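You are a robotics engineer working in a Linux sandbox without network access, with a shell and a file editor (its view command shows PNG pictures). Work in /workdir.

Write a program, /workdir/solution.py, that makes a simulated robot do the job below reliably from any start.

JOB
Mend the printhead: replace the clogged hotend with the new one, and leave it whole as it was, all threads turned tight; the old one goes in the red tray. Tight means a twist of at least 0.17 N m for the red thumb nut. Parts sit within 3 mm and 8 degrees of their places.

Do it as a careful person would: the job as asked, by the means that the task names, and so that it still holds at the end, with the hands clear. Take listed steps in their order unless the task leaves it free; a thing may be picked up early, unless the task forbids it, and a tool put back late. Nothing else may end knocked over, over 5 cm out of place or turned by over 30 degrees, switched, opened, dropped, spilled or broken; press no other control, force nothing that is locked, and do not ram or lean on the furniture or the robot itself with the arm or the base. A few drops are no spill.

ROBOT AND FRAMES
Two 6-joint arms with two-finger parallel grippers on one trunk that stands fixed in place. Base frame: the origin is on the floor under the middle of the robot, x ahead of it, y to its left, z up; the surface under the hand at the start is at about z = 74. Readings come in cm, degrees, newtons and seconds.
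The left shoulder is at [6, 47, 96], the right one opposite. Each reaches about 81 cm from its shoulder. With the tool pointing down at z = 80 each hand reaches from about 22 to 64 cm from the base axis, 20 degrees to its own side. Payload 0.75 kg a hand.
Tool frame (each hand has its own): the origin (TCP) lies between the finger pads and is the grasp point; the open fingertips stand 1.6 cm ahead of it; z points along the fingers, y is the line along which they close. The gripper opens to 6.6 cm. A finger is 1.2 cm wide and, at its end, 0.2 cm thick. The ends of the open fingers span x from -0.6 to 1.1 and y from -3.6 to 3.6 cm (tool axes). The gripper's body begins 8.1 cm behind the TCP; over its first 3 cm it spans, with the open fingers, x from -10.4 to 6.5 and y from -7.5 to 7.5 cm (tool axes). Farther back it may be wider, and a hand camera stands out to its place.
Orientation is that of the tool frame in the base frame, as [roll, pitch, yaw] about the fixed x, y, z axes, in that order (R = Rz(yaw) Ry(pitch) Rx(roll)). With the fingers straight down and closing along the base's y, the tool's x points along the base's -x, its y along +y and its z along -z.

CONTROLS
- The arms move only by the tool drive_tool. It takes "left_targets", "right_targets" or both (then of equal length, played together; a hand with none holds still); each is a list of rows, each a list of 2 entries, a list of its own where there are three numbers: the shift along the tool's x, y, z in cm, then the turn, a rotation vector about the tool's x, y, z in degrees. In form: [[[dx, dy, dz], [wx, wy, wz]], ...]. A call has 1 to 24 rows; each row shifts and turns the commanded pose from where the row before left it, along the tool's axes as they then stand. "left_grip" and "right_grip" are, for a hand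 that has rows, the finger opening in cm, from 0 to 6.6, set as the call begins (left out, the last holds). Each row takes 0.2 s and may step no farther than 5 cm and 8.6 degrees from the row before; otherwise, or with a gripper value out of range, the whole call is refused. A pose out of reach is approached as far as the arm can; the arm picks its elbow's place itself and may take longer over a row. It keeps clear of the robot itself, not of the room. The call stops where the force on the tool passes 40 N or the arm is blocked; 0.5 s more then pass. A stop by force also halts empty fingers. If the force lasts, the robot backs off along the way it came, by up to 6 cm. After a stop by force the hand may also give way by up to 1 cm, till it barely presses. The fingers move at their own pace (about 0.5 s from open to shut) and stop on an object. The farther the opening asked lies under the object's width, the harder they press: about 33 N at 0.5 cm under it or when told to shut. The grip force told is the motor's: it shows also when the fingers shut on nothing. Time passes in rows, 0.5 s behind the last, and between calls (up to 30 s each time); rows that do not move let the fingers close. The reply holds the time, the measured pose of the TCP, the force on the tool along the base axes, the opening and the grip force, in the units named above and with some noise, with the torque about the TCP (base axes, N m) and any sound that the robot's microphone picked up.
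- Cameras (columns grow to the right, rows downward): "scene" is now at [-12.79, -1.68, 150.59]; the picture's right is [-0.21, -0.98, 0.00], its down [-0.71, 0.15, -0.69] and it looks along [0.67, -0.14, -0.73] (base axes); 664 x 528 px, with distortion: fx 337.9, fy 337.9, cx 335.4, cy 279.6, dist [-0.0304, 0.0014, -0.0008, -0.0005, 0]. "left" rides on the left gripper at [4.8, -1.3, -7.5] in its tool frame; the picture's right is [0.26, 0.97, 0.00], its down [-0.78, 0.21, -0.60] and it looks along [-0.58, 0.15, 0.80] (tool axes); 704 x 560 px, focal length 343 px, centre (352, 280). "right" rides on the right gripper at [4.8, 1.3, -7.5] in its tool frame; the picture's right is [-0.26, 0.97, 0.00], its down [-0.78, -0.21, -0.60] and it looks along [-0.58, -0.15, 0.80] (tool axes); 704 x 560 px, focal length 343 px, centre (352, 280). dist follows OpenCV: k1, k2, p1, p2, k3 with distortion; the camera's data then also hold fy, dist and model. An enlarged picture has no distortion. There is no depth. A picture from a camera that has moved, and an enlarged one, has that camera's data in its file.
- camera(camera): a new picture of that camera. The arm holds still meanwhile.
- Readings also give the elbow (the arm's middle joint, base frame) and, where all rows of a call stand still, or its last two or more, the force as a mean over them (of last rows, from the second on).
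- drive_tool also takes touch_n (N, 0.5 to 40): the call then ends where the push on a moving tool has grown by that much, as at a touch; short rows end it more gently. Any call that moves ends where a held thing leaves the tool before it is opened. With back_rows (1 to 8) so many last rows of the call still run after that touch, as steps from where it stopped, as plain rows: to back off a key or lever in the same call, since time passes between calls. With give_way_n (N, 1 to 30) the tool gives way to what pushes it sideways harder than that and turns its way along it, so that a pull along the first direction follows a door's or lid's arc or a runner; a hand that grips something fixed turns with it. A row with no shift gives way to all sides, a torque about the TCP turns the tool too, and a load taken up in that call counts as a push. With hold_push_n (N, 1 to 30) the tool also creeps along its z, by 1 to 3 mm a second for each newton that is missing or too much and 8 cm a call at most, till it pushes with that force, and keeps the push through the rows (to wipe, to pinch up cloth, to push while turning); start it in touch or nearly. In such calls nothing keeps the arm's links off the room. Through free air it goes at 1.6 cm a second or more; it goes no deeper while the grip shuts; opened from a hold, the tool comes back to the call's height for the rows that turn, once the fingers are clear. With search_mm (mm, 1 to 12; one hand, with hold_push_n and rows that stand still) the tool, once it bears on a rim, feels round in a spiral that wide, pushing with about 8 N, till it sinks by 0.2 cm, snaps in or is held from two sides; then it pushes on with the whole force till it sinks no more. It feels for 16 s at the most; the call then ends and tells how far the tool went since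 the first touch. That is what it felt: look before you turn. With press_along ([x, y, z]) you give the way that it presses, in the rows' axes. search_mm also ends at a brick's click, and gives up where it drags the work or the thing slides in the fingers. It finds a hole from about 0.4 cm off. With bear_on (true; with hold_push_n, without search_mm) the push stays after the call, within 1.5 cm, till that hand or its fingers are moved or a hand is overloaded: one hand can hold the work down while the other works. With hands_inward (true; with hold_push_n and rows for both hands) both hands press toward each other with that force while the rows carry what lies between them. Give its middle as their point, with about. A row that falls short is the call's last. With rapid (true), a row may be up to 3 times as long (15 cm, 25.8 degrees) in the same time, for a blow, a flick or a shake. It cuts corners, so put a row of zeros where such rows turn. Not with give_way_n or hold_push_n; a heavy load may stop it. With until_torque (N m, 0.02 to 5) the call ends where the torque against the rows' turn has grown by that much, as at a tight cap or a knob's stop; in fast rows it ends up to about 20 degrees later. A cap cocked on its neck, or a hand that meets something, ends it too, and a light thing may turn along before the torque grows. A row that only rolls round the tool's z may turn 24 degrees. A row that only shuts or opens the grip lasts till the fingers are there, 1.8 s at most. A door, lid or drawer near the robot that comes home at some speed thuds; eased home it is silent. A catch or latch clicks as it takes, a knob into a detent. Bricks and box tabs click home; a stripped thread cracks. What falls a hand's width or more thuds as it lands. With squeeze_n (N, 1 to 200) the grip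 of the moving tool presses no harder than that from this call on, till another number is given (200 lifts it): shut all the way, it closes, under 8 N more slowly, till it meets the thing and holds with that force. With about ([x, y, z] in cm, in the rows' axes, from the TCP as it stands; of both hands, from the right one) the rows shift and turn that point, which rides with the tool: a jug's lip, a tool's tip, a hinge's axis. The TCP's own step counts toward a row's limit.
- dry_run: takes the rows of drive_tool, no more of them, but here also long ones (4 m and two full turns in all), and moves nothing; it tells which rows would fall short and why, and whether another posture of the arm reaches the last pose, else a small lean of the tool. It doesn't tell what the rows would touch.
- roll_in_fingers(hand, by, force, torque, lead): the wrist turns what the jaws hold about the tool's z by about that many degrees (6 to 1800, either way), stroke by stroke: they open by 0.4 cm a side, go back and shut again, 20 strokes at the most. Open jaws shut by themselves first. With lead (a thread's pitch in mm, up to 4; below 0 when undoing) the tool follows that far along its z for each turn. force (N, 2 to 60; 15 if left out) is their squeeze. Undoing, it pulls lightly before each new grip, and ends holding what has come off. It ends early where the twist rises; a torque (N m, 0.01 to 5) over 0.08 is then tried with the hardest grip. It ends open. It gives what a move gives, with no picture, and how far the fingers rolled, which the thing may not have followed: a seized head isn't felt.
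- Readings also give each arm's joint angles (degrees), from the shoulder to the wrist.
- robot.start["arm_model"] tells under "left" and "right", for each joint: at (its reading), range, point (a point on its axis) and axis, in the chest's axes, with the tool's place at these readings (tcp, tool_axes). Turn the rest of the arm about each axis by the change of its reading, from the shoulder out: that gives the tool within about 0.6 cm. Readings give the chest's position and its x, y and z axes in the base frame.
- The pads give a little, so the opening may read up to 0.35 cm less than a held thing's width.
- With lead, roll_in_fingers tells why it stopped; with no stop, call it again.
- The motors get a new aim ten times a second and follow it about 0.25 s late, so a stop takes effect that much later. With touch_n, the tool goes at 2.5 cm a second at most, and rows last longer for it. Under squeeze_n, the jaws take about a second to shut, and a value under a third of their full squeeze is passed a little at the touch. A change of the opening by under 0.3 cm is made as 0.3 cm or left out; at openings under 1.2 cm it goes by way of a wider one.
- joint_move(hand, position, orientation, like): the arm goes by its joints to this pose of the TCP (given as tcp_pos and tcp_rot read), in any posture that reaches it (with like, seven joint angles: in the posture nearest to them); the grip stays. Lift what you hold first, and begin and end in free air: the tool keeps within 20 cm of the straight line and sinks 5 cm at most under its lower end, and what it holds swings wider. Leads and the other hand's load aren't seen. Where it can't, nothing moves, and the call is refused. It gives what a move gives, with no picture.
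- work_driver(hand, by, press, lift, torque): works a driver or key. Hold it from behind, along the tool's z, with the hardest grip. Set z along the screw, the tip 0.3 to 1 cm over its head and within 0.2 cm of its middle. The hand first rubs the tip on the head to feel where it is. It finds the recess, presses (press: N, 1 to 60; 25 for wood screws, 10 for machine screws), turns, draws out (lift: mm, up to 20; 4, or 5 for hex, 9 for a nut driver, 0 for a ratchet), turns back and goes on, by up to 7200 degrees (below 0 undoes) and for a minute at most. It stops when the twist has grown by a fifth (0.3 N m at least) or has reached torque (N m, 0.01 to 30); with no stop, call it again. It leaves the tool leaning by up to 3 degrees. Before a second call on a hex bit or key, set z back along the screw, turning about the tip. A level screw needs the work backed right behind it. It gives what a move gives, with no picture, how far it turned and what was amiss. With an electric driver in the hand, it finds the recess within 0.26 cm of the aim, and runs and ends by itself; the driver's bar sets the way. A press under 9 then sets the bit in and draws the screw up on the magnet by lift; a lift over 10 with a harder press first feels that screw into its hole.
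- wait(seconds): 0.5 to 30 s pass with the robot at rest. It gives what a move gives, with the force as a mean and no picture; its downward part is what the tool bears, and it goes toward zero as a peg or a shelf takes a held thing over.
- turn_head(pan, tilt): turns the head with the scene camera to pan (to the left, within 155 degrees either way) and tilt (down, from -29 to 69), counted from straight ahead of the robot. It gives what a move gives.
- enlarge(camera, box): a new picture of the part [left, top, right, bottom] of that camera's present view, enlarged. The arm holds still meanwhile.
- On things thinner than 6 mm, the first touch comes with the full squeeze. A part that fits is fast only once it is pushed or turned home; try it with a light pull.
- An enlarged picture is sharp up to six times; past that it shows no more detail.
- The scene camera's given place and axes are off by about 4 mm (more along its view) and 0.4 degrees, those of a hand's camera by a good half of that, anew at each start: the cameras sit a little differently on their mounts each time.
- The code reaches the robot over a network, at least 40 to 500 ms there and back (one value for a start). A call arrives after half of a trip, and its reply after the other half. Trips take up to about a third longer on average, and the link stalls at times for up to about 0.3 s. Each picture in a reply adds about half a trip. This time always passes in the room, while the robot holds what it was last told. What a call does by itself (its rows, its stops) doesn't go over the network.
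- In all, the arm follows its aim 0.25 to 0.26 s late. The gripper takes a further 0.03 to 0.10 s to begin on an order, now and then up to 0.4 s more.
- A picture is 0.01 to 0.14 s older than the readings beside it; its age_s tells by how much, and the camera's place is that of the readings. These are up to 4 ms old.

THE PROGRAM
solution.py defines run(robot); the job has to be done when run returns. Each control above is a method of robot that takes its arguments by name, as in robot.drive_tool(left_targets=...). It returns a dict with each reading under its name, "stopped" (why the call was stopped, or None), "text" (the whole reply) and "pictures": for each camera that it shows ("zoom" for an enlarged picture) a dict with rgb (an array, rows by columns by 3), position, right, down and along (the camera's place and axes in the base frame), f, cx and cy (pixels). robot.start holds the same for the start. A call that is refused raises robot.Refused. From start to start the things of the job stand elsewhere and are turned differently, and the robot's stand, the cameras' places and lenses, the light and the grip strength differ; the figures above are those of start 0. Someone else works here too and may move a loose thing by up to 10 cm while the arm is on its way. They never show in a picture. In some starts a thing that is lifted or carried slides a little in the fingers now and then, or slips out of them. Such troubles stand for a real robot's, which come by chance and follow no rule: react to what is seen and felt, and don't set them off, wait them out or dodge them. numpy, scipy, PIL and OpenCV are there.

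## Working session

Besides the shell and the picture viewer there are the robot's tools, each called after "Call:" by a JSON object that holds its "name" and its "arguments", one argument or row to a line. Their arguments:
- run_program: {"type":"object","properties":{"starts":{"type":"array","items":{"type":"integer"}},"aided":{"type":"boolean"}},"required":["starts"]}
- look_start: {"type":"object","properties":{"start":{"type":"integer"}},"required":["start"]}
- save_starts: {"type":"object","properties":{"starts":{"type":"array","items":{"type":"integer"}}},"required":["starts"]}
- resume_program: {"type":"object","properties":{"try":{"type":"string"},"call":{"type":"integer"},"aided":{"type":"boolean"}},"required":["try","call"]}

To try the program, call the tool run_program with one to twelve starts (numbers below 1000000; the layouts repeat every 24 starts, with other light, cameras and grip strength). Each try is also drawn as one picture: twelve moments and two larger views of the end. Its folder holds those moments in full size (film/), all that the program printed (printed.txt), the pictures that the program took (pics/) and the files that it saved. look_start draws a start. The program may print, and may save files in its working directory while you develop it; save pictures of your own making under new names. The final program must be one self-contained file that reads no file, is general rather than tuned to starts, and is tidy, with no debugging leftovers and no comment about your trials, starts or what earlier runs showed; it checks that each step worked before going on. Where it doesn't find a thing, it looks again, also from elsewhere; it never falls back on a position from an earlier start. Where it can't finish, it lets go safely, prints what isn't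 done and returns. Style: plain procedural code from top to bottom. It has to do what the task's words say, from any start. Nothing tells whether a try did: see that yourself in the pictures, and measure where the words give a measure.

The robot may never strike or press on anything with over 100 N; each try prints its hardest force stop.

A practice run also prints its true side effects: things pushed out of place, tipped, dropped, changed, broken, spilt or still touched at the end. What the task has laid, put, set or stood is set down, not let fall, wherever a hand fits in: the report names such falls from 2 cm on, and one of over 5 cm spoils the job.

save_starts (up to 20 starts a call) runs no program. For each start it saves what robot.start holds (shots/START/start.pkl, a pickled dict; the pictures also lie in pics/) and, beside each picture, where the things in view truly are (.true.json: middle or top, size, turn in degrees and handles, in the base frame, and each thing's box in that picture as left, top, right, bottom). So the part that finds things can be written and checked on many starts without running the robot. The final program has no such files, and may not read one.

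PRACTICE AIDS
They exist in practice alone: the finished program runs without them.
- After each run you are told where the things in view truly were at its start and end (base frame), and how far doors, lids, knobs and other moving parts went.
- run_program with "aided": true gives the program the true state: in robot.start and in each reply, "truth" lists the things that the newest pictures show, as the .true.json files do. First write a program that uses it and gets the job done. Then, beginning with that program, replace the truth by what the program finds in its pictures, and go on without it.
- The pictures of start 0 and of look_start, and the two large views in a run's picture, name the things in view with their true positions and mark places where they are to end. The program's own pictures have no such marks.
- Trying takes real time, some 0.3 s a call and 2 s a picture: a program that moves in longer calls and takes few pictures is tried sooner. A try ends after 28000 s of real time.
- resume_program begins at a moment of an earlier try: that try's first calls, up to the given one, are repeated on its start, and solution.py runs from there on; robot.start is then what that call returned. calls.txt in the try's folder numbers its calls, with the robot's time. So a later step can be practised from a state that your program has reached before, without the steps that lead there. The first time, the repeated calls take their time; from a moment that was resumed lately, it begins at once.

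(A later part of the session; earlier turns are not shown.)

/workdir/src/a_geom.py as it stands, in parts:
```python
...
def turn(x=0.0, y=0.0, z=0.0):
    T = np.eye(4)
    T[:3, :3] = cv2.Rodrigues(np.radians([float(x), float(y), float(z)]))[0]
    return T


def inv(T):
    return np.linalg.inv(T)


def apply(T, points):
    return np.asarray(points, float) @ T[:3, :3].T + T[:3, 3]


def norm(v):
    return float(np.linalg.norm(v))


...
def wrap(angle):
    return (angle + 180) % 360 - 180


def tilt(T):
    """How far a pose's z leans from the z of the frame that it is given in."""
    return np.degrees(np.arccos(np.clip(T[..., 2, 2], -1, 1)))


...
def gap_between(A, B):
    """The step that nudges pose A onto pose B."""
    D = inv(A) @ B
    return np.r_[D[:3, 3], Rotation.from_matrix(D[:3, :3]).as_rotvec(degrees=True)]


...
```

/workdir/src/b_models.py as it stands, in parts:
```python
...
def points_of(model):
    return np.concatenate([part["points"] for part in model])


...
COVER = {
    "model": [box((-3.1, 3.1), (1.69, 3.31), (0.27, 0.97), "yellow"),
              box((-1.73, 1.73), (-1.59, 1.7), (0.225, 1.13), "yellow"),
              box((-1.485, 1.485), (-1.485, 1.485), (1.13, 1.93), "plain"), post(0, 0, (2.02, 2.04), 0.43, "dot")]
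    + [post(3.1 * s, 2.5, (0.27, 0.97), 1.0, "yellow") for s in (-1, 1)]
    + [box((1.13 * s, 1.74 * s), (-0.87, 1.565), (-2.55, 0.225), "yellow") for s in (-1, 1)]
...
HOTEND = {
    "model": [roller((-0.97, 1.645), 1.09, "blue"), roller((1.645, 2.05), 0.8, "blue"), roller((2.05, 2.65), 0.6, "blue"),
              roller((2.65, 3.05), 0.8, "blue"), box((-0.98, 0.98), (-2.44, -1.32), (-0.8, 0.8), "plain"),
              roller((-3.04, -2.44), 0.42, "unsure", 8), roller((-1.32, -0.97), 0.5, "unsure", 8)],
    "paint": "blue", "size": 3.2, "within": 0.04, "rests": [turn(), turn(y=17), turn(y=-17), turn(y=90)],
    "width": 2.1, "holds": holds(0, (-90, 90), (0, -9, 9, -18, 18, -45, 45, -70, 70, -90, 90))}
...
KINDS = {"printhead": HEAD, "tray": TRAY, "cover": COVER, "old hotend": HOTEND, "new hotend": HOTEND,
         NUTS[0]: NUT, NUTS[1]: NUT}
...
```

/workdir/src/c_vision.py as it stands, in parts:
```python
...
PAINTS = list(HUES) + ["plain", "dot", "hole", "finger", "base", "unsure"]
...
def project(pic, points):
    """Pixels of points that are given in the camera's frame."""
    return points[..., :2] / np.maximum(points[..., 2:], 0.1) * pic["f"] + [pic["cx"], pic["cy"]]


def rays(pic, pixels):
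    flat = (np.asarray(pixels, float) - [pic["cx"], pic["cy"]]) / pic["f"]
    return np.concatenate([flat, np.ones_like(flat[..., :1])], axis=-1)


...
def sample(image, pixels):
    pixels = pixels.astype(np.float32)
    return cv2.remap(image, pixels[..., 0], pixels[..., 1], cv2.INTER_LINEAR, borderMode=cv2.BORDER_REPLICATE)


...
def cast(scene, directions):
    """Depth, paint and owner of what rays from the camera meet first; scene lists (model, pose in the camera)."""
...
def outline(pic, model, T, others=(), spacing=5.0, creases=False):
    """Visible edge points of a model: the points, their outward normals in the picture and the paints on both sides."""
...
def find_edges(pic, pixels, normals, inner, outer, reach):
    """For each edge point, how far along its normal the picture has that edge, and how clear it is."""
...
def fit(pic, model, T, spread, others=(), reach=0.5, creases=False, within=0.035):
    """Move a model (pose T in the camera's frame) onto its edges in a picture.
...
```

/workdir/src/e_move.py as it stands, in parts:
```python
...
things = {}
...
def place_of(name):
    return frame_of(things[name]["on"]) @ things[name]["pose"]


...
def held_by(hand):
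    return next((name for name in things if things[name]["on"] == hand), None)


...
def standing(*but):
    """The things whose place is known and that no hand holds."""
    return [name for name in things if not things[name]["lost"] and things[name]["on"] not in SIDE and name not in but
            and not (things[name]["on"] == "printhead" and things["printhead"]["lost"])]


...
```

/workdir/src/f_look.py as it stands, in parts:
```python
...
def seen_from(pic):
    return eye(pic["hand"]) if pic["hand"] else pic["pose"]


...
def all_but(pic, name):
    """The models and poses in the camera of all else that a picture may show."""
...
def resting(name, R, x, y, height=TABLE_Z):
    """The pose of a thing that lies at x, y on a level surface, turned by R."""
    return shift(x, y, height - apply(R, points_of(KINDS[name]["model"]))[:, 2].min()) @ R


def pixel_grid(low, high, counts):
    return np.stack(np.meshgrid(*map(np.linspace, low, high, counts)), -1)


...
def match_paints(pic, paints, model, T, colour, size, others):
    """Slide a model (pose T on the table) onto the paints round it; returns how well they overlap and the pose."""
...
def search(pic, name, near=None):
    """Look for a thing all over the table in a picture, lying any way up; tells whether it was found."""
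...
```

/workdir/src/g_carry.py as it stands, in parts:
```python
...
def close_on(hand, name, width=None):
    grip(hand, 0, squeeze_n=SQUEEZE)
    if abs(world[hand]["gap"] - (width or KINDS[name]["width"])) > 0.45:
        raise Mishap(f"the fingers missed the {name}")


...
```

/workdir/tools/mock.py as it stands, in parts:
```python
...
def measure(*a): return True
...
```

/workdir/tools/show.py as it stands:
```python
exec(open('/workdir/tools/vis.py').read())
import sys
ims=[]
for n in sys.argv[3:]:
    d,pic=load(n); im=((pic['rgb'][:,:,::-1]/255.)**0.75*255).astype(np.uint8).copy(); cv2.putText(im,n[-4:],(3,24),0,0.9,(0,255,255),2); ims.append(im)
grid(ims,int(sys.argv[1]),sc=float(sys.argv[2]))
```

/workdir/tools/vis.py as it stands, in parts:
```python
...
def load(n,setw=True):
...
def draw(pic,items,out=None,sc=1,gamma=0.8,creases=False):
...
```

View /workdir/view/a.png

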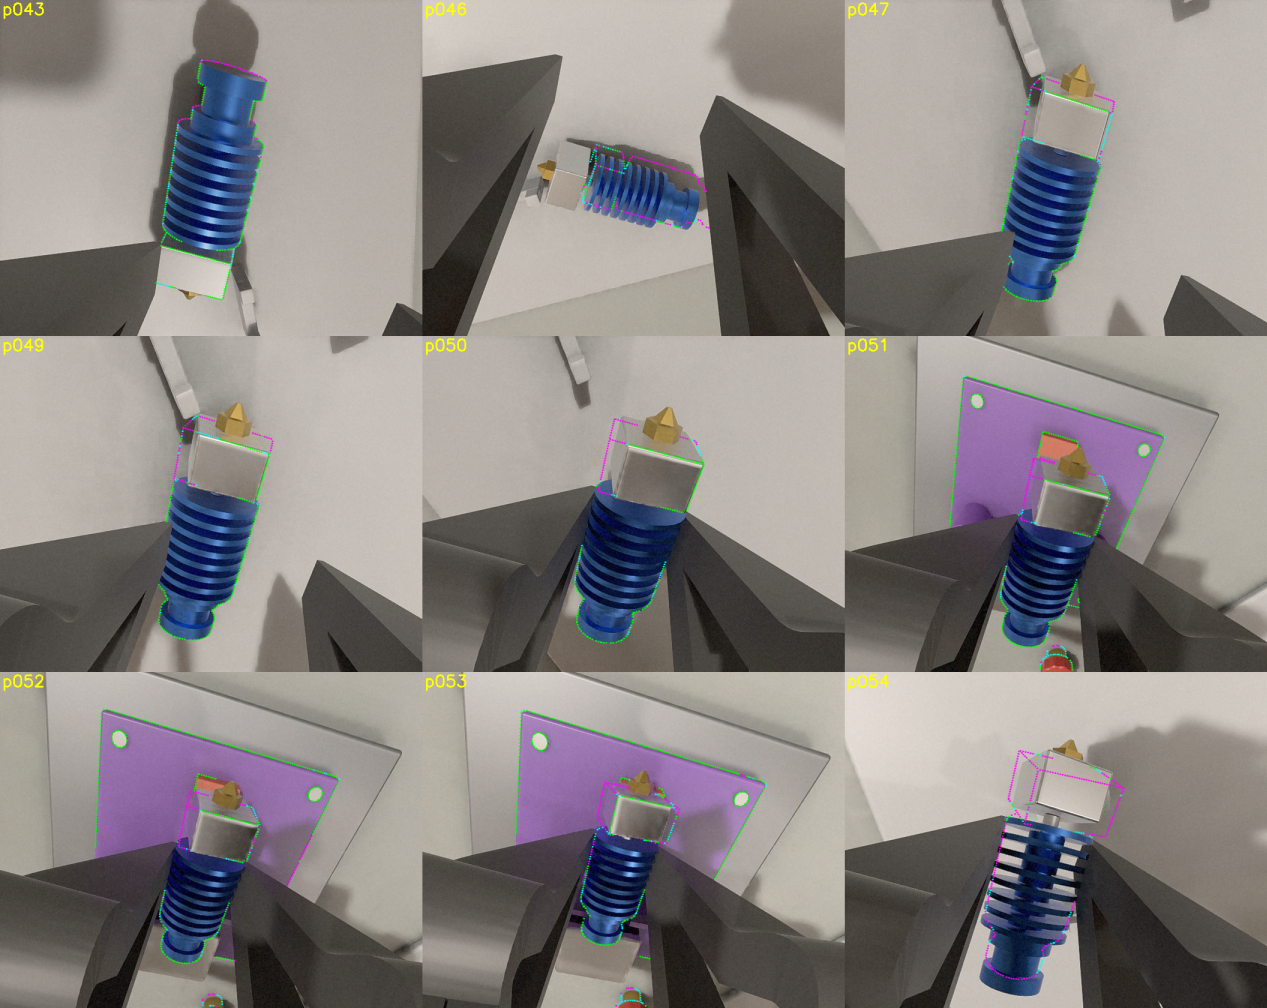

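```bash
cd /workdir && awk '$1>=242 && $1<=268' runs/019_start3/log.txt | grep -E "^ +[0-9]+ " | grep -v -E "  off" | sed 's/pos //; s/squeeze_n//; s/  */ /g; s/spin.*//' | cut -c1-160 | head -70; awk '$1>=192 && $1<=208' runs/019_start0/log.txt | grep -E "^ +[0-9]+ " | grep -E "measure|MIS" | cut -c1-200
```

```text
 242 345.6 [p050]
 242 345.6 measure printhead printhead 0.98 innov [-0.07 0.04 0.01 0.03 0.03 0.04] [37.36 6.38 74.01]
 242 345.6 measure new hotend printhead 0.74 innov [ 0. 0.02 0.03 0.65 -4.07 -2.2 ] ('home', [-0.05, -0.0, 0.01, 0.89, -2.8, -2.35])
 242 345.6 == checkpoint step8 cpu 13 fit the new hotend
 242 345.6 hold cover left 40 0.02 lean 0.40 0.00 [36.33 6.96 78.4 ]
 243 347.0 l 1 [36.37 6.78 83.55] 
 244 348.9 l 6 [28.48 13.62 84.24] 
 245 348.9 [p051]
 245 348.9 measure cover table 0.00 innov [-0. 0. -0. -0. -0. 0.] [28.09 13.96 76.58]
 246 348.9 [p052]
 246 348.9 guess cover [18.79 5.17 76.49] -61.07 0.29 0.46 0.19
 246 348.9 guess cover [19.74 5.19 76.52] 38.31 0.15 0.43 0.16
 246 348.9 guess cover [18.4 5.45 76.52] -85.09 0.20 0.42 0.12
 246 348.9 guess cover [19.89 4.86 76.57] 60.61 0.16 0.46 0.18
 246 348.9 guess cover [19.93 6.32 75.53] 79.93 89.93 0.49 0.21
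 246 348.9 guess cover [19.37 6.7 75.51] -99.53 90.01 0.51 0.10
 246 348.9 guess cover [19.64 6.42 75.11] 60.31 89.49 0.48 0.20
 246 348.9 guess cover [20.52 6.09 75.57] 120.18 89.60 0.43 0.18
 246 348.9 guess cover [19.73 5.68 76.11] -136.77 179.83 0.53 0.12
 246 348.9 guess cover [19.89 5.9 76.09] -128.56 179.88 0.51 0.19
 246 348.9 guess cover [19.49 6.95 76.11] 0.04 179.91 0.48 0.20
 246 348.9 guess cover [19.55 7.18 76.08] 20.27 179.81 0.51 0.12
 246 348.9 guess cover [19.85 6.69 77.54] -120.08 89.84 0.45 0.14
 246 348.9 guess cover [19.79 6.38 77.4 ] 99.98 89.87 0.43 0.05
 246 348.9 guess cover [19.93 6.53 77.45] 119.90 89.94 0.43 0.13
 246 348.9 guess cover [19.31 6.82 77.21] -140.09 90.16 0.42 0.17
 246 348.9 MISHAP the cover is not where it was Traceback (most recent call last):
 247 351.3 l 1 [28.46 13.65 84.21] 
 248 352.4 l 1 {'left_grip': 3.84} [28.46 13.65 84.21] 
 249 354.1 l 5 [28.34 13.91 87.45] 
 250 354.9 l 1 [28.38 13.87 89.01] 
 251 357.4 l 9 [ 27.86 41.89 101.95] 
 254 358.5 [p053]
 254 358.5 guess cover [23.49 19.37 76.56] 18.94 0.48 0.43 0.27
 254 358.5 guess cover [24.07 18.88 76.55] 43.10 0.16 0.41 0.12
 254 358.5 guess cover [24.37 19.45 76.55] 61.20 0.16 0.39 0.14
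 254 358.5 guess cover [22.58 22.13 76.56] -160.35 0.09 0.42 0.28
 254 358.5 guess cover [22.71 20.09 75.72] 59.97 90.16 0.53 0.16
 254 358.5 guess cover [22.5 19.96 75.64] 140.03 90.06 0.50 0.17
 254 358.5 guess cover [23. 20.24 75.71] 39.88 90.07 0.48 0.18
 254 358.5 guess cover [22.65 20.16 75.49] 159.83 89.86 0.48 0.17
 254 358.5 guess cover [24.28 21.11 76.11] -77.51 179.82 0.78 0.56
 254 358.5 guess cover [22.06 21.44 76.09] 37.83 179.95 0.69 0.21
 254 358.5 guess cover [22.07 21.32 76.11] 57.11 179.94 0.73 0.46
 254 358.5 guess cover [22.37 21.54 76.09] 19.04 179.93 0.62 0.21
 254 358.5 guess cover [22.72 20.53 77.66] -99.92 89.96 0.66 0.30
 254 358.5 guess cover [22.73 20.16 77.43] -119.73 89.90 0.60 0.18
 254 358.5 guess cover [22.29 20.56 77.24] -79.79 90.62 0.57 0.38
 254 358.5 guess cover [23.07 20.21 77.63] -140.12 90.07 0.53 0.18
 255 362.1 l 10 [20.31 24. 84.64] 
 256 362.1 [p054]
 256 362.1 guess cover [24.24 23.09 76.66] 142.23 0.57 0.26 0.05
 256 362.1 guess cover [23.33 23.64 76.49] 159.41 0.56 0.23 0.06
 256 362.1 guess cover [24.18 22.65 76.57] 125.19 0.54 0.23 0.09
 256 362.1 guess cover [22.76 19.49 76.51] -24.75 0.78 0.33 0.14
 256 362.1 guess cover [22.79 21.26 75.49] -40.53 90.34 0.24 0.09
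 256 362.1 guess cover [22.6 21.6 75.69] -19.10 90.07 0.23 0.08
 256 362.1 guess cover [22.26 21.91 75.64] -60.14 90.32 0.24 0.09
 256 362.1 guess cover [22.31 21.8 75.46] 79.46 89.62 0.21 0.13
 256 362.1 guess cover [24.25 21.43 76.13] -74.21 179.50 0.35 0.24
 256 362.1 guess cover [24.4 20.9 76.09] -74.16 179.93 0.35 0.34
 256 362.1 guess cover [23.06 20.39 76.07] -172.72 179.87 0.42 0.13
 256 362.1 guess cover [22.82 19.84 76.12] 159.75 179.83 0.45 0.09
 256 362.1 guess cover [22.45 21.72 77.72] -178.61 89.66 0.26 0.11
 256 362.1 guess cover [22.73 21.38 78.15] 159.93 90.69 0.26 0.10
 256 362.1 guess cover [22.53 21.67 77.54] -160.48 89.83 0.24 0.13
 256 362.1 guess cover [23.25 21.39 77.71] -78.83 90.09 0.23 0.14
 257 362.1 [p055]
 257 362.1 guess cover [24.19 23.09 76.57] 141.28 0.10 0.27 0.07
 257 362.1 guess cover [23.32 23.64 76.52] 159.66 0.16 0.23 0.07
 202  371.3    measure old hotend left 0.80 innov [ 0.1  -0.01 -0.07 -1.35  1.11  0.82] ('home', [0.04, 0.02, 2.99, -0.55, 0.96, 0.59])
 206  378.5    measure tray table 0.93 innov [ 0.33  0.01 -0.02  1.79  0.14 -0.17] [ 40.56 -12.72  73.83]
 206  378.5    measure old hotend left 0.65 innov [-0.01 -0.   -0.    0.55 -0.2   0.28] [ 40.5  -12.27  80.93]
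 206  378.5 MISHAP the old hotend cannot be put in place as it is held Traceback (most recent call last):
```

```bash
cd /workdir && python3 tools/show.py 3 0.6 019_start3/p036 019_start3/p037 019_start3/p052 019_start3/p053 019_start3/p055 019_start3/p056 >/dev/null; python3 - <<'EOF'
import pickle
for n in range(30,58):
    d=pickle.load(open('/workdir/runs/019_start3/p%03d.pkl'%n,'rb')); print(n,[ [t[k] for k in ('centre','yaw','tilt','foot_top_z')] for t in d['truth'] if t['name']=='fan cover'])
EOF
grep -E "\[p0(3[0-9])\]" runs/019_start3/log.txt | tr '\n' ' '
```

```text
30 [[[37.2, 6.7, 78.1], -122.0, 1, [75.8, 80.5]]]
31 [[[37.2, 6.7, 78.1], -122.0, 1, [75.8, 80.5]]]
32 [[[37.0, 6.6, 81.3], -122.0, 1, [79.0, 83.7]]]
33 [[[28.5, 13.5, 79.5], -150.0, 0, [77.1, 81.8]]]
34 [[[28.7, 13.5, 76.3], -150.0, 0, [74.0, 78.6]]]
35 [[[28.7, 13.5, 76.3], -150.0, 0, [74.0, 78.6]]]
36 [[[28.6, 16.2, 77.1], -170.0, 62, [72.0, 82.2]]]
37 [[[23.2, 20.4, 76.3], -74.0, 153, [73.1, 79.5]]]
38 [[[23.2, 20.4, 76.3], -74.0, 153, [73.1, 79.5]]]
39 [[[23.2, 20.4, 76.3], -74.0, 153, [73.1, 79.5]]]
40 [[[23.2, 20.4, 76.3], -74.0, 153, [73.1, 79.5]]]
41 [[[23.2, 20.4, 76.3], -74.0, 153, [73.1, 79.5]]]
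42 [[[23.2, 20.4, 76.3], -74.0, 153, [73.1, 79.5]]]
43 [[[23.2, 20.4, 76.3], -74.0, 153, [73.1, 79.5]]]
44 [[[23.2, 20.4, 76.3], -74.0, 153, [73.1, 79.5]]]
45 [[[23.2, 20.4, 76.3], -74.0, 153, [73.1, 79.5]]]
46 [[[23.2, 20.4, 76.3], -74.0, 153, [73.1, 79.5]]]
47 [[[23.2, 20.4, 76.3], -74.0, 153, [73.1, 79.5]]]
48 [[[23.2, 20.4, 76.3], -74.0, 153, [73.1, 79.5]]]
49 [[[23.2, 20.4, 76.3], -74.0, 153, [73.1, 79.5]]]
50 [[[23.2, 20.4, 76.3], -74.0, 153, [73.1, 79.5]]]
51 [[[23.2, 20.4, 76.3], -74.0, 153, [73.1, 79.5]]]
52 [[[23.2, 20.4, 76.3], -74.0, 153, [73.1, 79.5]]]
53 [[[23.2, 20.4, 76.3], -74.0, 153, [73.1, 79.5]]]
54 [[[23.2, 20.4, 76.3], -74.0, 153, [73.1, 79.5]]]
55 [[[23.2, 20.4, 76.3], -74.0, 153, [73.1, 79.5]]]
56 [[[23.2, 20.4, 76.3], -74.0, 153, [73.1, 79.5]]]
57 [[[23.2, 20.4, 76.3], -74.0, 153, [73.1, 79.5]]]
 156  242.7 [p030]  158  244.3 [p031]  167  254.0 [p032]  171  258.8 [p033]  177  265.3 [p034]  181  272.9 [p035]  183  277.4 [p036]  185  279.1 [p037]  197  292.2 [p038]  201  298.4 [p039] 
```

View /workdir/view/a.png

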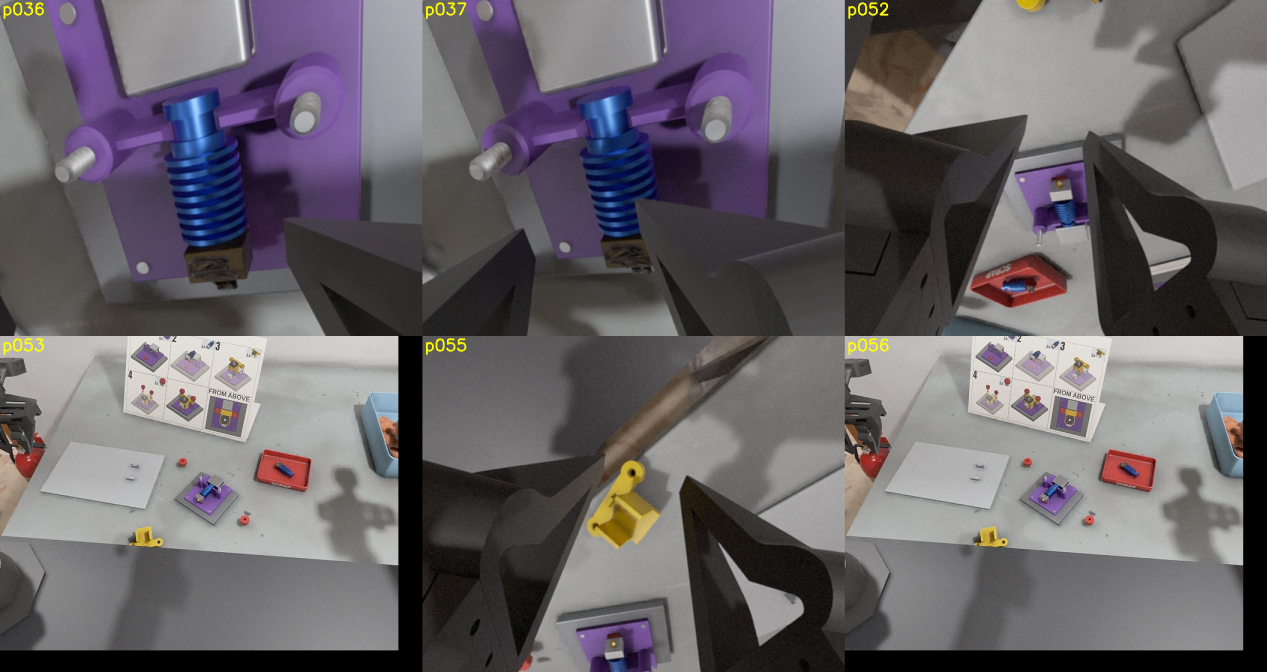

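```bash
cd /workdir && awk '$1>=173 && $1<=186' runs/019_start3/log.txt | grep -E "^ +[0-9]+ " | sed 's/pos //; s/squeeze_n//; s/  */ /g' | cut -c1-200; sed -n '180,183p' runs/019_start3/calls.txt | cut -c1-300; ls runs/019_start3/film; python3 - <<'EOF'
import pickle
for n in (35,36):
    d=pickle.load(open('/workdir/runs/019_start3/p%03d.pkl'%n,'rb')); print(d['world']['right']['read'],d['world']['left']['read'],d['world']['guess'])
EOF
```

```text
 173 261.8 l 6 [28.06 13.93 77.83] spin -4 F [-4.0, 4.5, 16.5] Tz 0.02 gap 3.44 
 173 261.8 off [-0.09 0.02 -0.44 0.12 -0.02 0.22] 
 173 261.8 set down at [ 0.06 -0.07 -0.01]
 174 262.6 l 1 [28.07 13.93 77.83] spin -4 F [-2.3, 2.2, 6.9] Tz -0.04 gap 3.44 
 175 263.7 l 1 {'left_grip': 4.470000000000001} [28.18 14.04 77.83] spin -4 F [-1.6, 2.3, -0.4] Tz -0.04 gap 4.43 
 176 265.3 l 5 [28.25 14.2 81.23] spin -4 F [0.3, -0.8, -4.3] Tz -0.03 gap 4.43 
 176 265.3 off [0.1 0.14 0.1 0.01 0.44 0. ] 
 177 265.3 [p034]
 177 265.3 measure cover table 0.95 innov [-0.04 -0.02 0.04 0.38 0.07 0.22] [28.09 13.96 76.58]
 177 265.3 == checkpoint step6 cpu 9 take off the cover
 178 267.3 l 5 [28.06 14.28 88.96] spin -4 F [0.0, 0.5, -4.6] Tz -0.04 gap 4.43 
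 178 267.3 off [ 0.17 -0.13 0.04 0.28 -0.26 -0.16] 
 179 269.8 l 9 [ 28.16 41.82 102. ] spin 12 F [1.2, -1.3, -3.9] Tz 0.03 gap 4.43 
 179 269.8 off [-0.16 -0.18 -0. 0.91 -0.44 0.2 ] 
 180 272.9 r 12 [ 39.61 -16.34 88.17] spin 4 F [-6.7, -6.0, -0.2] Tz -0.04 gap 6.60 
 180 272.9 off [ 0.27 0.25 0.59 0.79 1.1 -0.26] 
 181 272.9 [p035]
 181 272.9 guess tray [ 47.53 -15.03 73.62] 79.45 2.67 0.97 0.74
 181 272.9 guess tray [ 47.53 -15.03 73.62] -100.52 2.68 0.97 0.74
 181 272.9 guess tray [ 47.53 -15.03 73.62] 79.43 2.67 0.97 0.74
 181 272.9 guess tray [ 47.54 -15.03 73.61] -100.52 2.70 0.97 0.75
 181 272.9 measure tray table 0.74 innov [-0. 0. -0.01 -0.06 0.05 0.02] [ 47.54 -15.03 73.61]
 181 272.9 hold old hotend right 229 4.83 lean 18.00 18.00 [ 47.54 -15.03 75.49]
 182 277.4 r 16 [36.27 6.67 84.31] spin -85 F [-5.5, -10.7, 1.8] Tz 0.02 gap 6.60 
 182 277.4 off [-0. -0.18 0.25 -0.17 0.58 -0.11] 
 183 277.4 [p036]
 183 277.4 measure printhead printhead 0.93 innov [ 0.13 0.05 -0. 0.04 -0.51 0.39] [37.15 6.09 74. ]
 183 277.4 measure old hotend printhead 0.81 innov [-0.03 0.01 0. -0.23 -0.7 0.37] ('home', [-0.03, 0.01, 0.0, -0.23, -0.7, 0.37])
 184 279.1 r 1 {'right_grip': 3.1} [36.33 6.85 81.85] spin -87 F [0.9, 0.9, 3.0] Tz -0.01 gap 3.10 
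 184 279.1 off [-0.1 -0.37 -0.25 0.46 0.02 -0.05] 
 185 279.1 [p037]
 185 279.1 measure printhead printhead 0.93 innov [-0. -0.02 -0.01 -0.09 -0.15 0.06] [37.25 6.31 73.99]
 185 279.1 measure old hotend printhead 0.80 innov [ 0. 0.01 -0.01 -0.57 1.63 0.01] ('home', [-0.03, 0.02, -0.0, -0.8, 0.93, 0.37])
 186 280.5 r 1 [36.29 6.36 80.19] spin -88 F [8.2, 12.8, -4.1] Tz -0.05 gap 3.10 
 186 280.5 off [ 0.1 0.3 0.42 -0.54 -0. 0.18] 
180 272.9 s drive_tool
181 273.1 s enlarge
182 277.4 s drive_tool
183 277.5 s enlarge
00_0s.png
01_20s.png
02_48s.png
03_76s.png
04_105s.png
05_133s.png
06_161s.png
07_203s.png
08_256s.png
09_317s.png
10_372s.png
11_422s.png
[42.00038988 32.83505334 76.09448569  1.57188168 81.29218239  3.72637867] [ 13.40485059 -25.20877531 122.36574128  -2.20541656  81.70750047
  12.11814849] [-9.70906460e-01  2.34850762e-01 -2.72309137e-01  3.01360708e+00
  5.49870426e-01 -3.85412325e-02  3.81348245e-01 -2.40372914e-01
  1.19766140e+00 -1.59043635e+00 -1.93900013e-01 -2.57014505e-01
  3.71748425e+01  6.22064920e+00 -1.22428389e+02]
[ 60.68673912  49.18982663  55.05177163  -0.30028061  57.02274459
 -85.48491224] [ 13.3989171  -25.18939098 122.351166    -2.20532534  81.70246843
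  12.11239044] [-9.70906460e-01  2.34850762e-01 -2.72309137e-01  3.01360708e+00
  5.49870426e-01 -3.85412325e-02  3.81348245e-01 -2.40372914e-01
  1.19766140e+00 -1.59043635e+00 -1.93900013e-01 -2.57014505e-01
  3.71748425e+01  6.22064920e+00 -1.22428389e+02]
```

```bash
cd /workdir && cat > /tmp/st.py <<'EOF'
exec(open('/workdir/tools/vis.py').read())
def com(model):
    v=[ConvexHull(p['points']).volume for p in model]; return np.average([p['points'].mean(0) for p in model],0,v)
def stable(model,c,n=1500):
    P=points_of(model)-c; rng=np.random.default_rng(0); D=rng.normal(size=(n,3)); D/=np.linalg.norm(D,axis=1,keepdims=True)
    for it in range(600):
        h=D@P.T; w=np.exp((h-h.max(1,keepdims=True))/0.01); g=(w@P)/w.sum(1,keepdims=True); g-=D*(g*D).sum(1,keepdims=True); D-=0.004*g; D/=np.linalg.norm(D,axis=1,keepdims=True)
    out=[]
    for d in D:
        for o in out:
            if o[0]@d>np.cos(np.radians(5)): o[1]+=1; break
        else: out.append([d,1])
    for d,k in sorted(out,key=lambda o:-o[1])[:14]: print('  down',d.round(2),'%.0f%%'%(100*k/n),'tilt %.0f'%np.degrees(np.arccos(-d[2])),'h %.2f'%(P@d).max())
c=com(COVER['model']); print(c); stable(COVER['model'],c)
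c=np.array([0,0.7,0.1]); print(c); stable(COVER['model'],c)
d,pic=load('019_start3/p055')
best=None
for yaw in range(0,360,15):
    T=resting('cover',turn(z=yaw)@turn(x=-152),23.2,20.4)
    s,T=match_paints(pic,pic['paint'],COVER['model'],T,1,4.5,all_but(pic,'cover')[-1:])
    if best is None or s>best[0]: best=(s,T,yaw)
print(best[0],best[2])
T,share,_=fit(pic,COVER['model'],inv(seen_from(pic))@best[1],[1,1,1,8,8,8],all_but(pic,'cover'),0.8)
print(share,(seen_from(pic)@T)[:3,3],tilt(seen_from(pic)@T))
im=draw(pic,[(COVER['model'],T,all_but(pic,'cover'))],sc=3); u=project(pic,T[:3,3]).astype(int)*3
cv2.imwrite('/workdir/view/a.png',im[max(u[1]-300,0):u[1]+300,max(u[0]-350,0):u[0]+350])
EOF
python3 /tmp/st.py
```

```text
[0.   0.86 0.41]
  down [-0.    0.01  1.  ] 23% tilt 180 h 1.69
  down [ 0.    0.82 -0.57] 18% tilt 56 h 2.27
  down [-0.    0.47  0.88] 11% tilt 152 h 1.74
  down [ 0.   -0.97 -0.24] 8% tilt 76 h 2.43
  down [ 0.   -1.   -0.02] 6% tilt 89 h 2.46
  down [-0.84 -0.53 -0.12] 5% tilt 83 h 2.77
  down [ 0.  0. -1.] 5% tilt 0 h 2.97
  down [ 0.84 -0.53 -0.12] 5% tilt 83 h 2.77
  down [-0.77 -0.   -0.64] 4% tilt 50 h 3.24
  down [-0.85 -0.53 -0.02] 3% tilt 89 h 2.77
  down [ 0.77 -0.   -0.64] 3% tilt 50 h 3.24
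  down [ 0.85 -0.53 -0.02] 3% tilt 89 h 2.77
  down [-0.01  1.   -0.04] 2% tilt 88 h 2.66
  down [-0.81 -0.5   0.31] 2% tilt 108 h 2.84
[0.  0.7 0.1]
  down [0.   0.01 1.  ] 21% tilt 180 h 2.00
  down [ 0.    0.82 -0.57] 20% tilt 56 h 2.22
  down [-0.   -0.97 -0.24] 15% tilt 76 h 2.19
  down [-0.84 -0.53 -0.13] 11% tilt 83 h 2.64
  down [ 0.84 -0.53 -0.13] 10% tilt 83 h 2.64
  down [-0.    0.47  0.88] 9% tilt 152 h 2.10
  down [-0.  0. -1.] 6% tilt 0 h 2.65
  down [-0.77 -0.   -0.64] 4% tilt 50 h 3.04
  down [ 0.77 -0.   -0.64] 4% tilt 50 h 3.04
  down [0.   0.34 0.94] 0% tilt 160 h 2.12
  down [0.01 0.74 0.67] 0% tilt 132 h 2.68
  down [-0.    0.1   0.99] 0% tilt 174 h 2.06
  down [ 0.85 -0.53 -0.02] 0% tilt 89 h 2.68
0.46981955 300
0.11235955056179775 [23.78 21.69 76.49] 151.54099495865412
```

View /workdir/view/a.png

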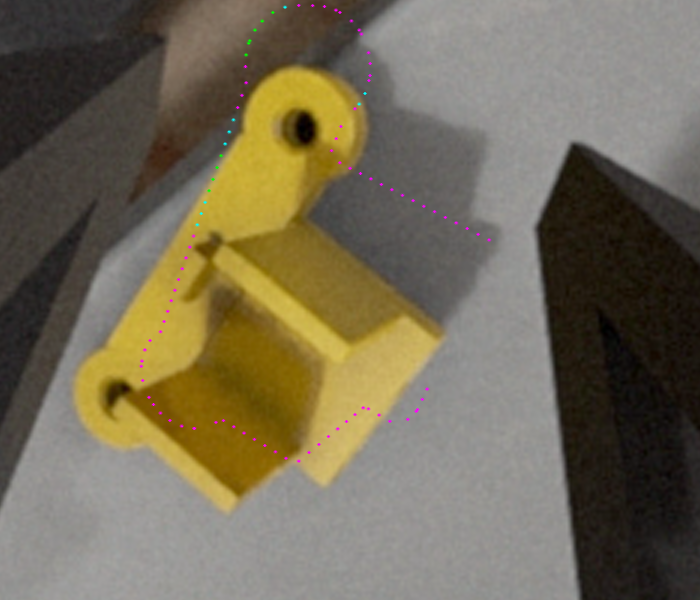

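```bash
cd /workdir && cat > /tmp/col.py <<'EOF'
exec(open('/workdir/tools/vis.py').read())
import json
# hue/saturation of the true parts (inside their drawn models) over many runs
acc={}
for f in sorted(glob.glob('runs/019_*/p0*.pkl'))[::3]+sorted(glob.glob('runs/01[5-7]_*/p0*.pkl'))[::4]:
    d,pic=load(f)
    if not pic['hand']: continue
    size=np.array(pic['rgb'].shape[1::-1]); px=pixel_grid((0,0),size-1,size//8)
    sc=all_but(pic,None); dep,paint,own=(v.reshape(px.shape[:2]) for v in cast(sc,rays(pic,px.reshape(-1,2))))
    rgb=sample(pic['smooth'],px)**2; hue=cv2.cvtColor(rgb,cv2.COLOR_RGB2HSV)[...,0]; top=rgb.max(2); sat=(top-rgb.min(2))/(top+0.06)
    names=standing()+[held_by(pic['hand'])]
    for k,n in enumerate(names):
        if n is None: continue
        m=cv2.erode(((own==k)&(paint==PAINTS.index(KINDS[n]['paint']))).astype(np.uint8),np.ones((3,3)))>0
        if m.sum()>10: acc.setdefault((f.split('/')[1],n[-3:] if 'nut' in n else n),[]).append(np.c_[wrap(hue[m]),sat[m],top[m]])
for k,v in sorted(acc.items(),key=lambda kv:kv[0][::-1]):
    v=np.concatenate(v); print(k,len(v),'hue',np.percentile(v[:,0],[5,50,95]),'sat',np.percentile(v[:,1],[5,20,50]),'top',np.percentile(v[:,2],[5,50]))
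d,pic=load('019_start3/p055'); rgb=pic['smooth']**2; hue=cv2.cvtColor(rgb,cv2.COLOR_RGB2HSV)[...,0]; top=rgb.max(2); sat=(top-rgb.min(2))/(top+0.06)
m=pic['paint'][...,1]>0.3; m[200:]=False; print('floor',np.percentile(hue[m],[5,50,95]),np.percentile(sat[m],[5,50,95]))
for s in range(24):
    im=cv2.imread('shots/%d/pics/000_scene.png'%s)[:,:,::-1]
EOF
python3 /tmp/col.py
```

```text
('017_start1', 'cover') 923 hue [39.92 48.66 50.36] sat [0.51 0.58 0.67] top [0.42 0.85]
('019_start0', 'cover') 4402 hue [38.86 49.   51.17] sat [0.36 0.54 0.64] top [0.3  0.85]
('019_start3', 'cover') 3231 hue [26.44 42.74 48.5 ] sat [0.02 0.56 0.69] top [0.28 0.45]
('019_start8', 'cover') 3057 hue [38.52 44.88 46.77] sat [0.52 0.65 0.78] top [0.28 0.44]
('016_start1', 'new hotend') 791 hue [-141.56 -135.75 -120.33] sat [0.42 0.57 0.68] top [0.11 0.28]
('019_start0', 'new hotend') 691 hue [-146.55 -135.8  -121.13] sat [0.4  0.66 0.69] top [0.17 0.36]
('019_start3', 'new hotend') 723 hue [-141.5  -133.2  -113.94] sat [0.14 0.51 0.62] top [0.05 0.19]
('019_start8', 'new hotend') 2021 hue [-143.35 -135.52 -108.51] sat [0.09 0.5  0.62] top [0.08 0.24]
('017_start1', 'nut') 817 hue [1.11 2.42 3.63] sat [0.41 0.54 0.58] top [0.32 0.78]
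('019_start0', 'nut') 4213 hue [-2.    2.24 33.91] sat [0.2  0.34 0.58] top [0.24 0.58]
('019_start3', 'nut') 1826 hue [-0.3   3.12  7.15] sat [0.44 0.56 0.63] top [0.13 0.21]
('019_start8', 'nut') 2948 hue [3.41 5.17 9.93] sat [0.28 0.31 0.66] top [0.26 0.64]
('015_start1', 'old hotend') 457 hue [-142.42 -135.74   28.08] sat [0.36 0.54 0.67] top [0.17 0.34]
('019_start0', 'old hotend') 2225 hue [-145.45 -137.47 -109.71] sat [0.32 0.56 0.68] top [0.11 0.36]
('019_start3', 'old hotend') 534 hue [-141.19 -136.18 -117.59] sat [0.49 0.63 0.69] top [0.1  0.27]
('019_start8', 'old hotend') 783 hue [-142.97 -130.95    3.04] sat [0.42 0.56 0.65] top [0.07 0.26]
('016_start1', 'printhead') 827 hue [-90.99 -87.09 -82.51] sat [0.23 0.32 0.43] top [0.13 0.2 ]
('017_start1', 'printhead') 823 hue [-90.86 -88.82 -81.7 ] sat [0.21 0.41 0.45] top [0.2  0.69]
('019_start0', 'printhead') 8222 hue [-96.45 -92.73 -76.69] sat [0.17 0.34 0.44] top [0.15 0.63]
('019_start3', 'printhead') 5319 hue [-94.04 -90.71 -80.58] sat [0.29 0.37 0.41] top [0.14 0.46]
('019_start8', 'printhead') 5902 hue [-92.38 -83.18 -63.9 ] sat [0.17 0.33 0.4 ] top [0.15 0.33]
('015_start1', 'tray') 943 hue [ 2.12  2.94 27.24] sat [0.06 0.14 0.61] top [0.23 0.8 ]
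('019_start0', 'tray') 4482 hue [0.95 2.35 3.46] sat [0.52 0.56 0.59] top [0.34 0.88]
('019_start3', 'tray') 1619 hue [1.28 2.35 4.36] sat [0.61 0.63 0.66] top [0.24 0.66]
('019_start8', 'tray') 4483 hue [3.07 4.08 6.69] sat [0.55 0.58 0.61] top [0.27 0.77]
floor [25.7  29.14 31.9 ] [0.27 0.32 0.39]
```

```bash
cd /workdir && cat > /tmp/roll.py <<'EOF'
exec(open('/workdir/tools/vis.py').read())
def log(*a): pass
def level(P):
    y=P[:3,1]; x=np.cross(y,[0,0,1]); x/=norm(x); L=P.copy(); L[:3,0]=x; L[:3,2]=np.cross(x,y); return L
BLOCK=[HOTEND['model'][4]]
for f,name in [('019_start8/p042','new hotend'),('019_start8/p043','new hotend'),('019_start8/p044','new hotend'),('019_start8/p046','new hotend'),('019_start8/p047','new hotend'),('019_start8/p049','new hotend'),('019_start8/p050','new hotend'),('019_start8/p051','new hotend'),('019_start8/p052','new hotend'),
   ('019_start3/p043','new hotend'),('019_start3/p044','new hotend'),('019_start3/p045','new hotend'),('019_start3/p046','new hotend'),('019_start3/p047','new hotend'),('019_start3/p050','new hotend'),('019_start3/p036','old hotend'),('019_start8/p041','old hotend')]:
    d,pic=load(f); tt=[t['tilt'] for t in d['truth'] if t['name']==name.replace('old','clogged')]
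    if things[name]['rough']: search(pic,name)
    else: measure(pic,name)
    L=inv(seen_from(pic))@level(place_of(name)); o=all_but(pic,name); out=[]
    rolls=range(-90,90,10)
    for roll in rolls:
        T,share,_=fit(pic,HOTEND['model'],L@turn(y=roll),[.3,.3,.3,3,4,3],o,0.12,True,0.04)
        P,n,i,oo=outline(pic,HOTEND['model'],T,o,3,True); k=i==PAINTS.index('plain')
        off,cl=find_edges(pic,project(pic,apply(T,P[k])),n[k],i[k],oo[k],4)
        tol=max(1.5,0.04*pic['f']/T[2,3])
        out.append((share,np.mean((cl>0.12)&(abs(off)<tol)),np.mean(cl*(abs(off)<tol)),roll+gap_between(L@turn(y=roll),T)[4]))
    out=np.array(out); print(f[-11:],tt,'px/cm %.0f'%(pic['f']/L[2,3]),'best',[ '%.0f'%out[out[:,k].argmax(),3] for k in range(3)],' '.join('%2.0f'%(100*v) for v in out[:,2]))
EOF
python3 /tmp/roll.py
```

```text
start8/p042 [15] px/cm 43 best ['-13', '-13', '-13'] 55 33 33 33 37 52 56 56 68 35 34 33 41 44 44 58 60 41
start8/p043 [15] px/cm 62 best ['-16', '-16', '-16'] 30 24 21 20 18 19 29 82 71 31 18 18 20 21 21 32 33 29
start8/p044 [15] px/cm 66 best ['-15', '-15', '-15'] 29 21 19 18 20 23 31 86 87 34 24 17 22 18 21 15 13 27
start8/p046 [98] px/cm 44 best ['-81', '-81', '-81'] 35 54 32 32 47 31 20 19 36 48 29 35 46 28 16 12 18 21
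start8/p047 [98] px/cm 61 best ['-80', '-80', '-80'] 53 70 35 21 17 15 15 18 25 36 33 36 17 15 15 16 19 25
start8/p049 [98] px/cm 63 best ['-82', '-82', '-82'] 66 68 51 28 18 15 14 16 19 32 34 42 19 18 18 18 21 24
start8/p050 [97] px/cm 66 best ['-83', '-83', '-83'] 46 65 26 17 15 20 12 12 18 25 44 39 23 19 11 13 15 18
start8/p051 [84] px/cm 56 best ['82', '-95', '-95'] 53 20 16 14 16 11 13 20 30 37 29 14 15 12 13 16 22 51
start8/p052 [85] px/cm 51 best ['84', '84', '84'] 31 24 13 15 15 14 13 22 28 37 29 14 14 12 14 17 21 47
start3/p043 [0] px/cm 67 best ['2', '2', '2'] 29 50 41 28 25 17 17 21 38 72 44 30 19 16 16 20 27 51
start3/p044 [0] px/cm 67 best ['3', '3', '3'] 37 50 38 26 24 16 16 20 33 65 72 24 29 16 18 19 40 48
start3/p045 [3] px/cm 71 best ['-2', '-2', '-2'] 35 36 21 16 15 18 17 25 50 61 30 16 12 17 15 18 39 39
start3/p046 [2] px/cm 54 best ['-5', '-5', '-5'] 23 33 19 13 14 22 22 25 58 53 29 20 13 21 22 25 36 35
start3/p047 [2] px/cm 51 best ['3', '3', '3'] 19 37 25 12 11 11 20 23 50 54 56 23 15 13 21 26 31 42
start3/p050 [0] px/cm 44 best ['1', '1', '1'] 27 33 14 13 13 20 22 25 48 53 28 19 11 21 20 20 27 42
start3/p036 [0] px/cm 52 best ['-1', '-1', '-1']  5 23 20 18 15 23 23 18 54 58 22  9 10 16 18 19 27 32
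start8/p041 [21] px/cm 65 best ['20', '20', '20'] 12 25 21 28 27 25 13 14 10 11 23 43 35 27 13 12 13  9
```

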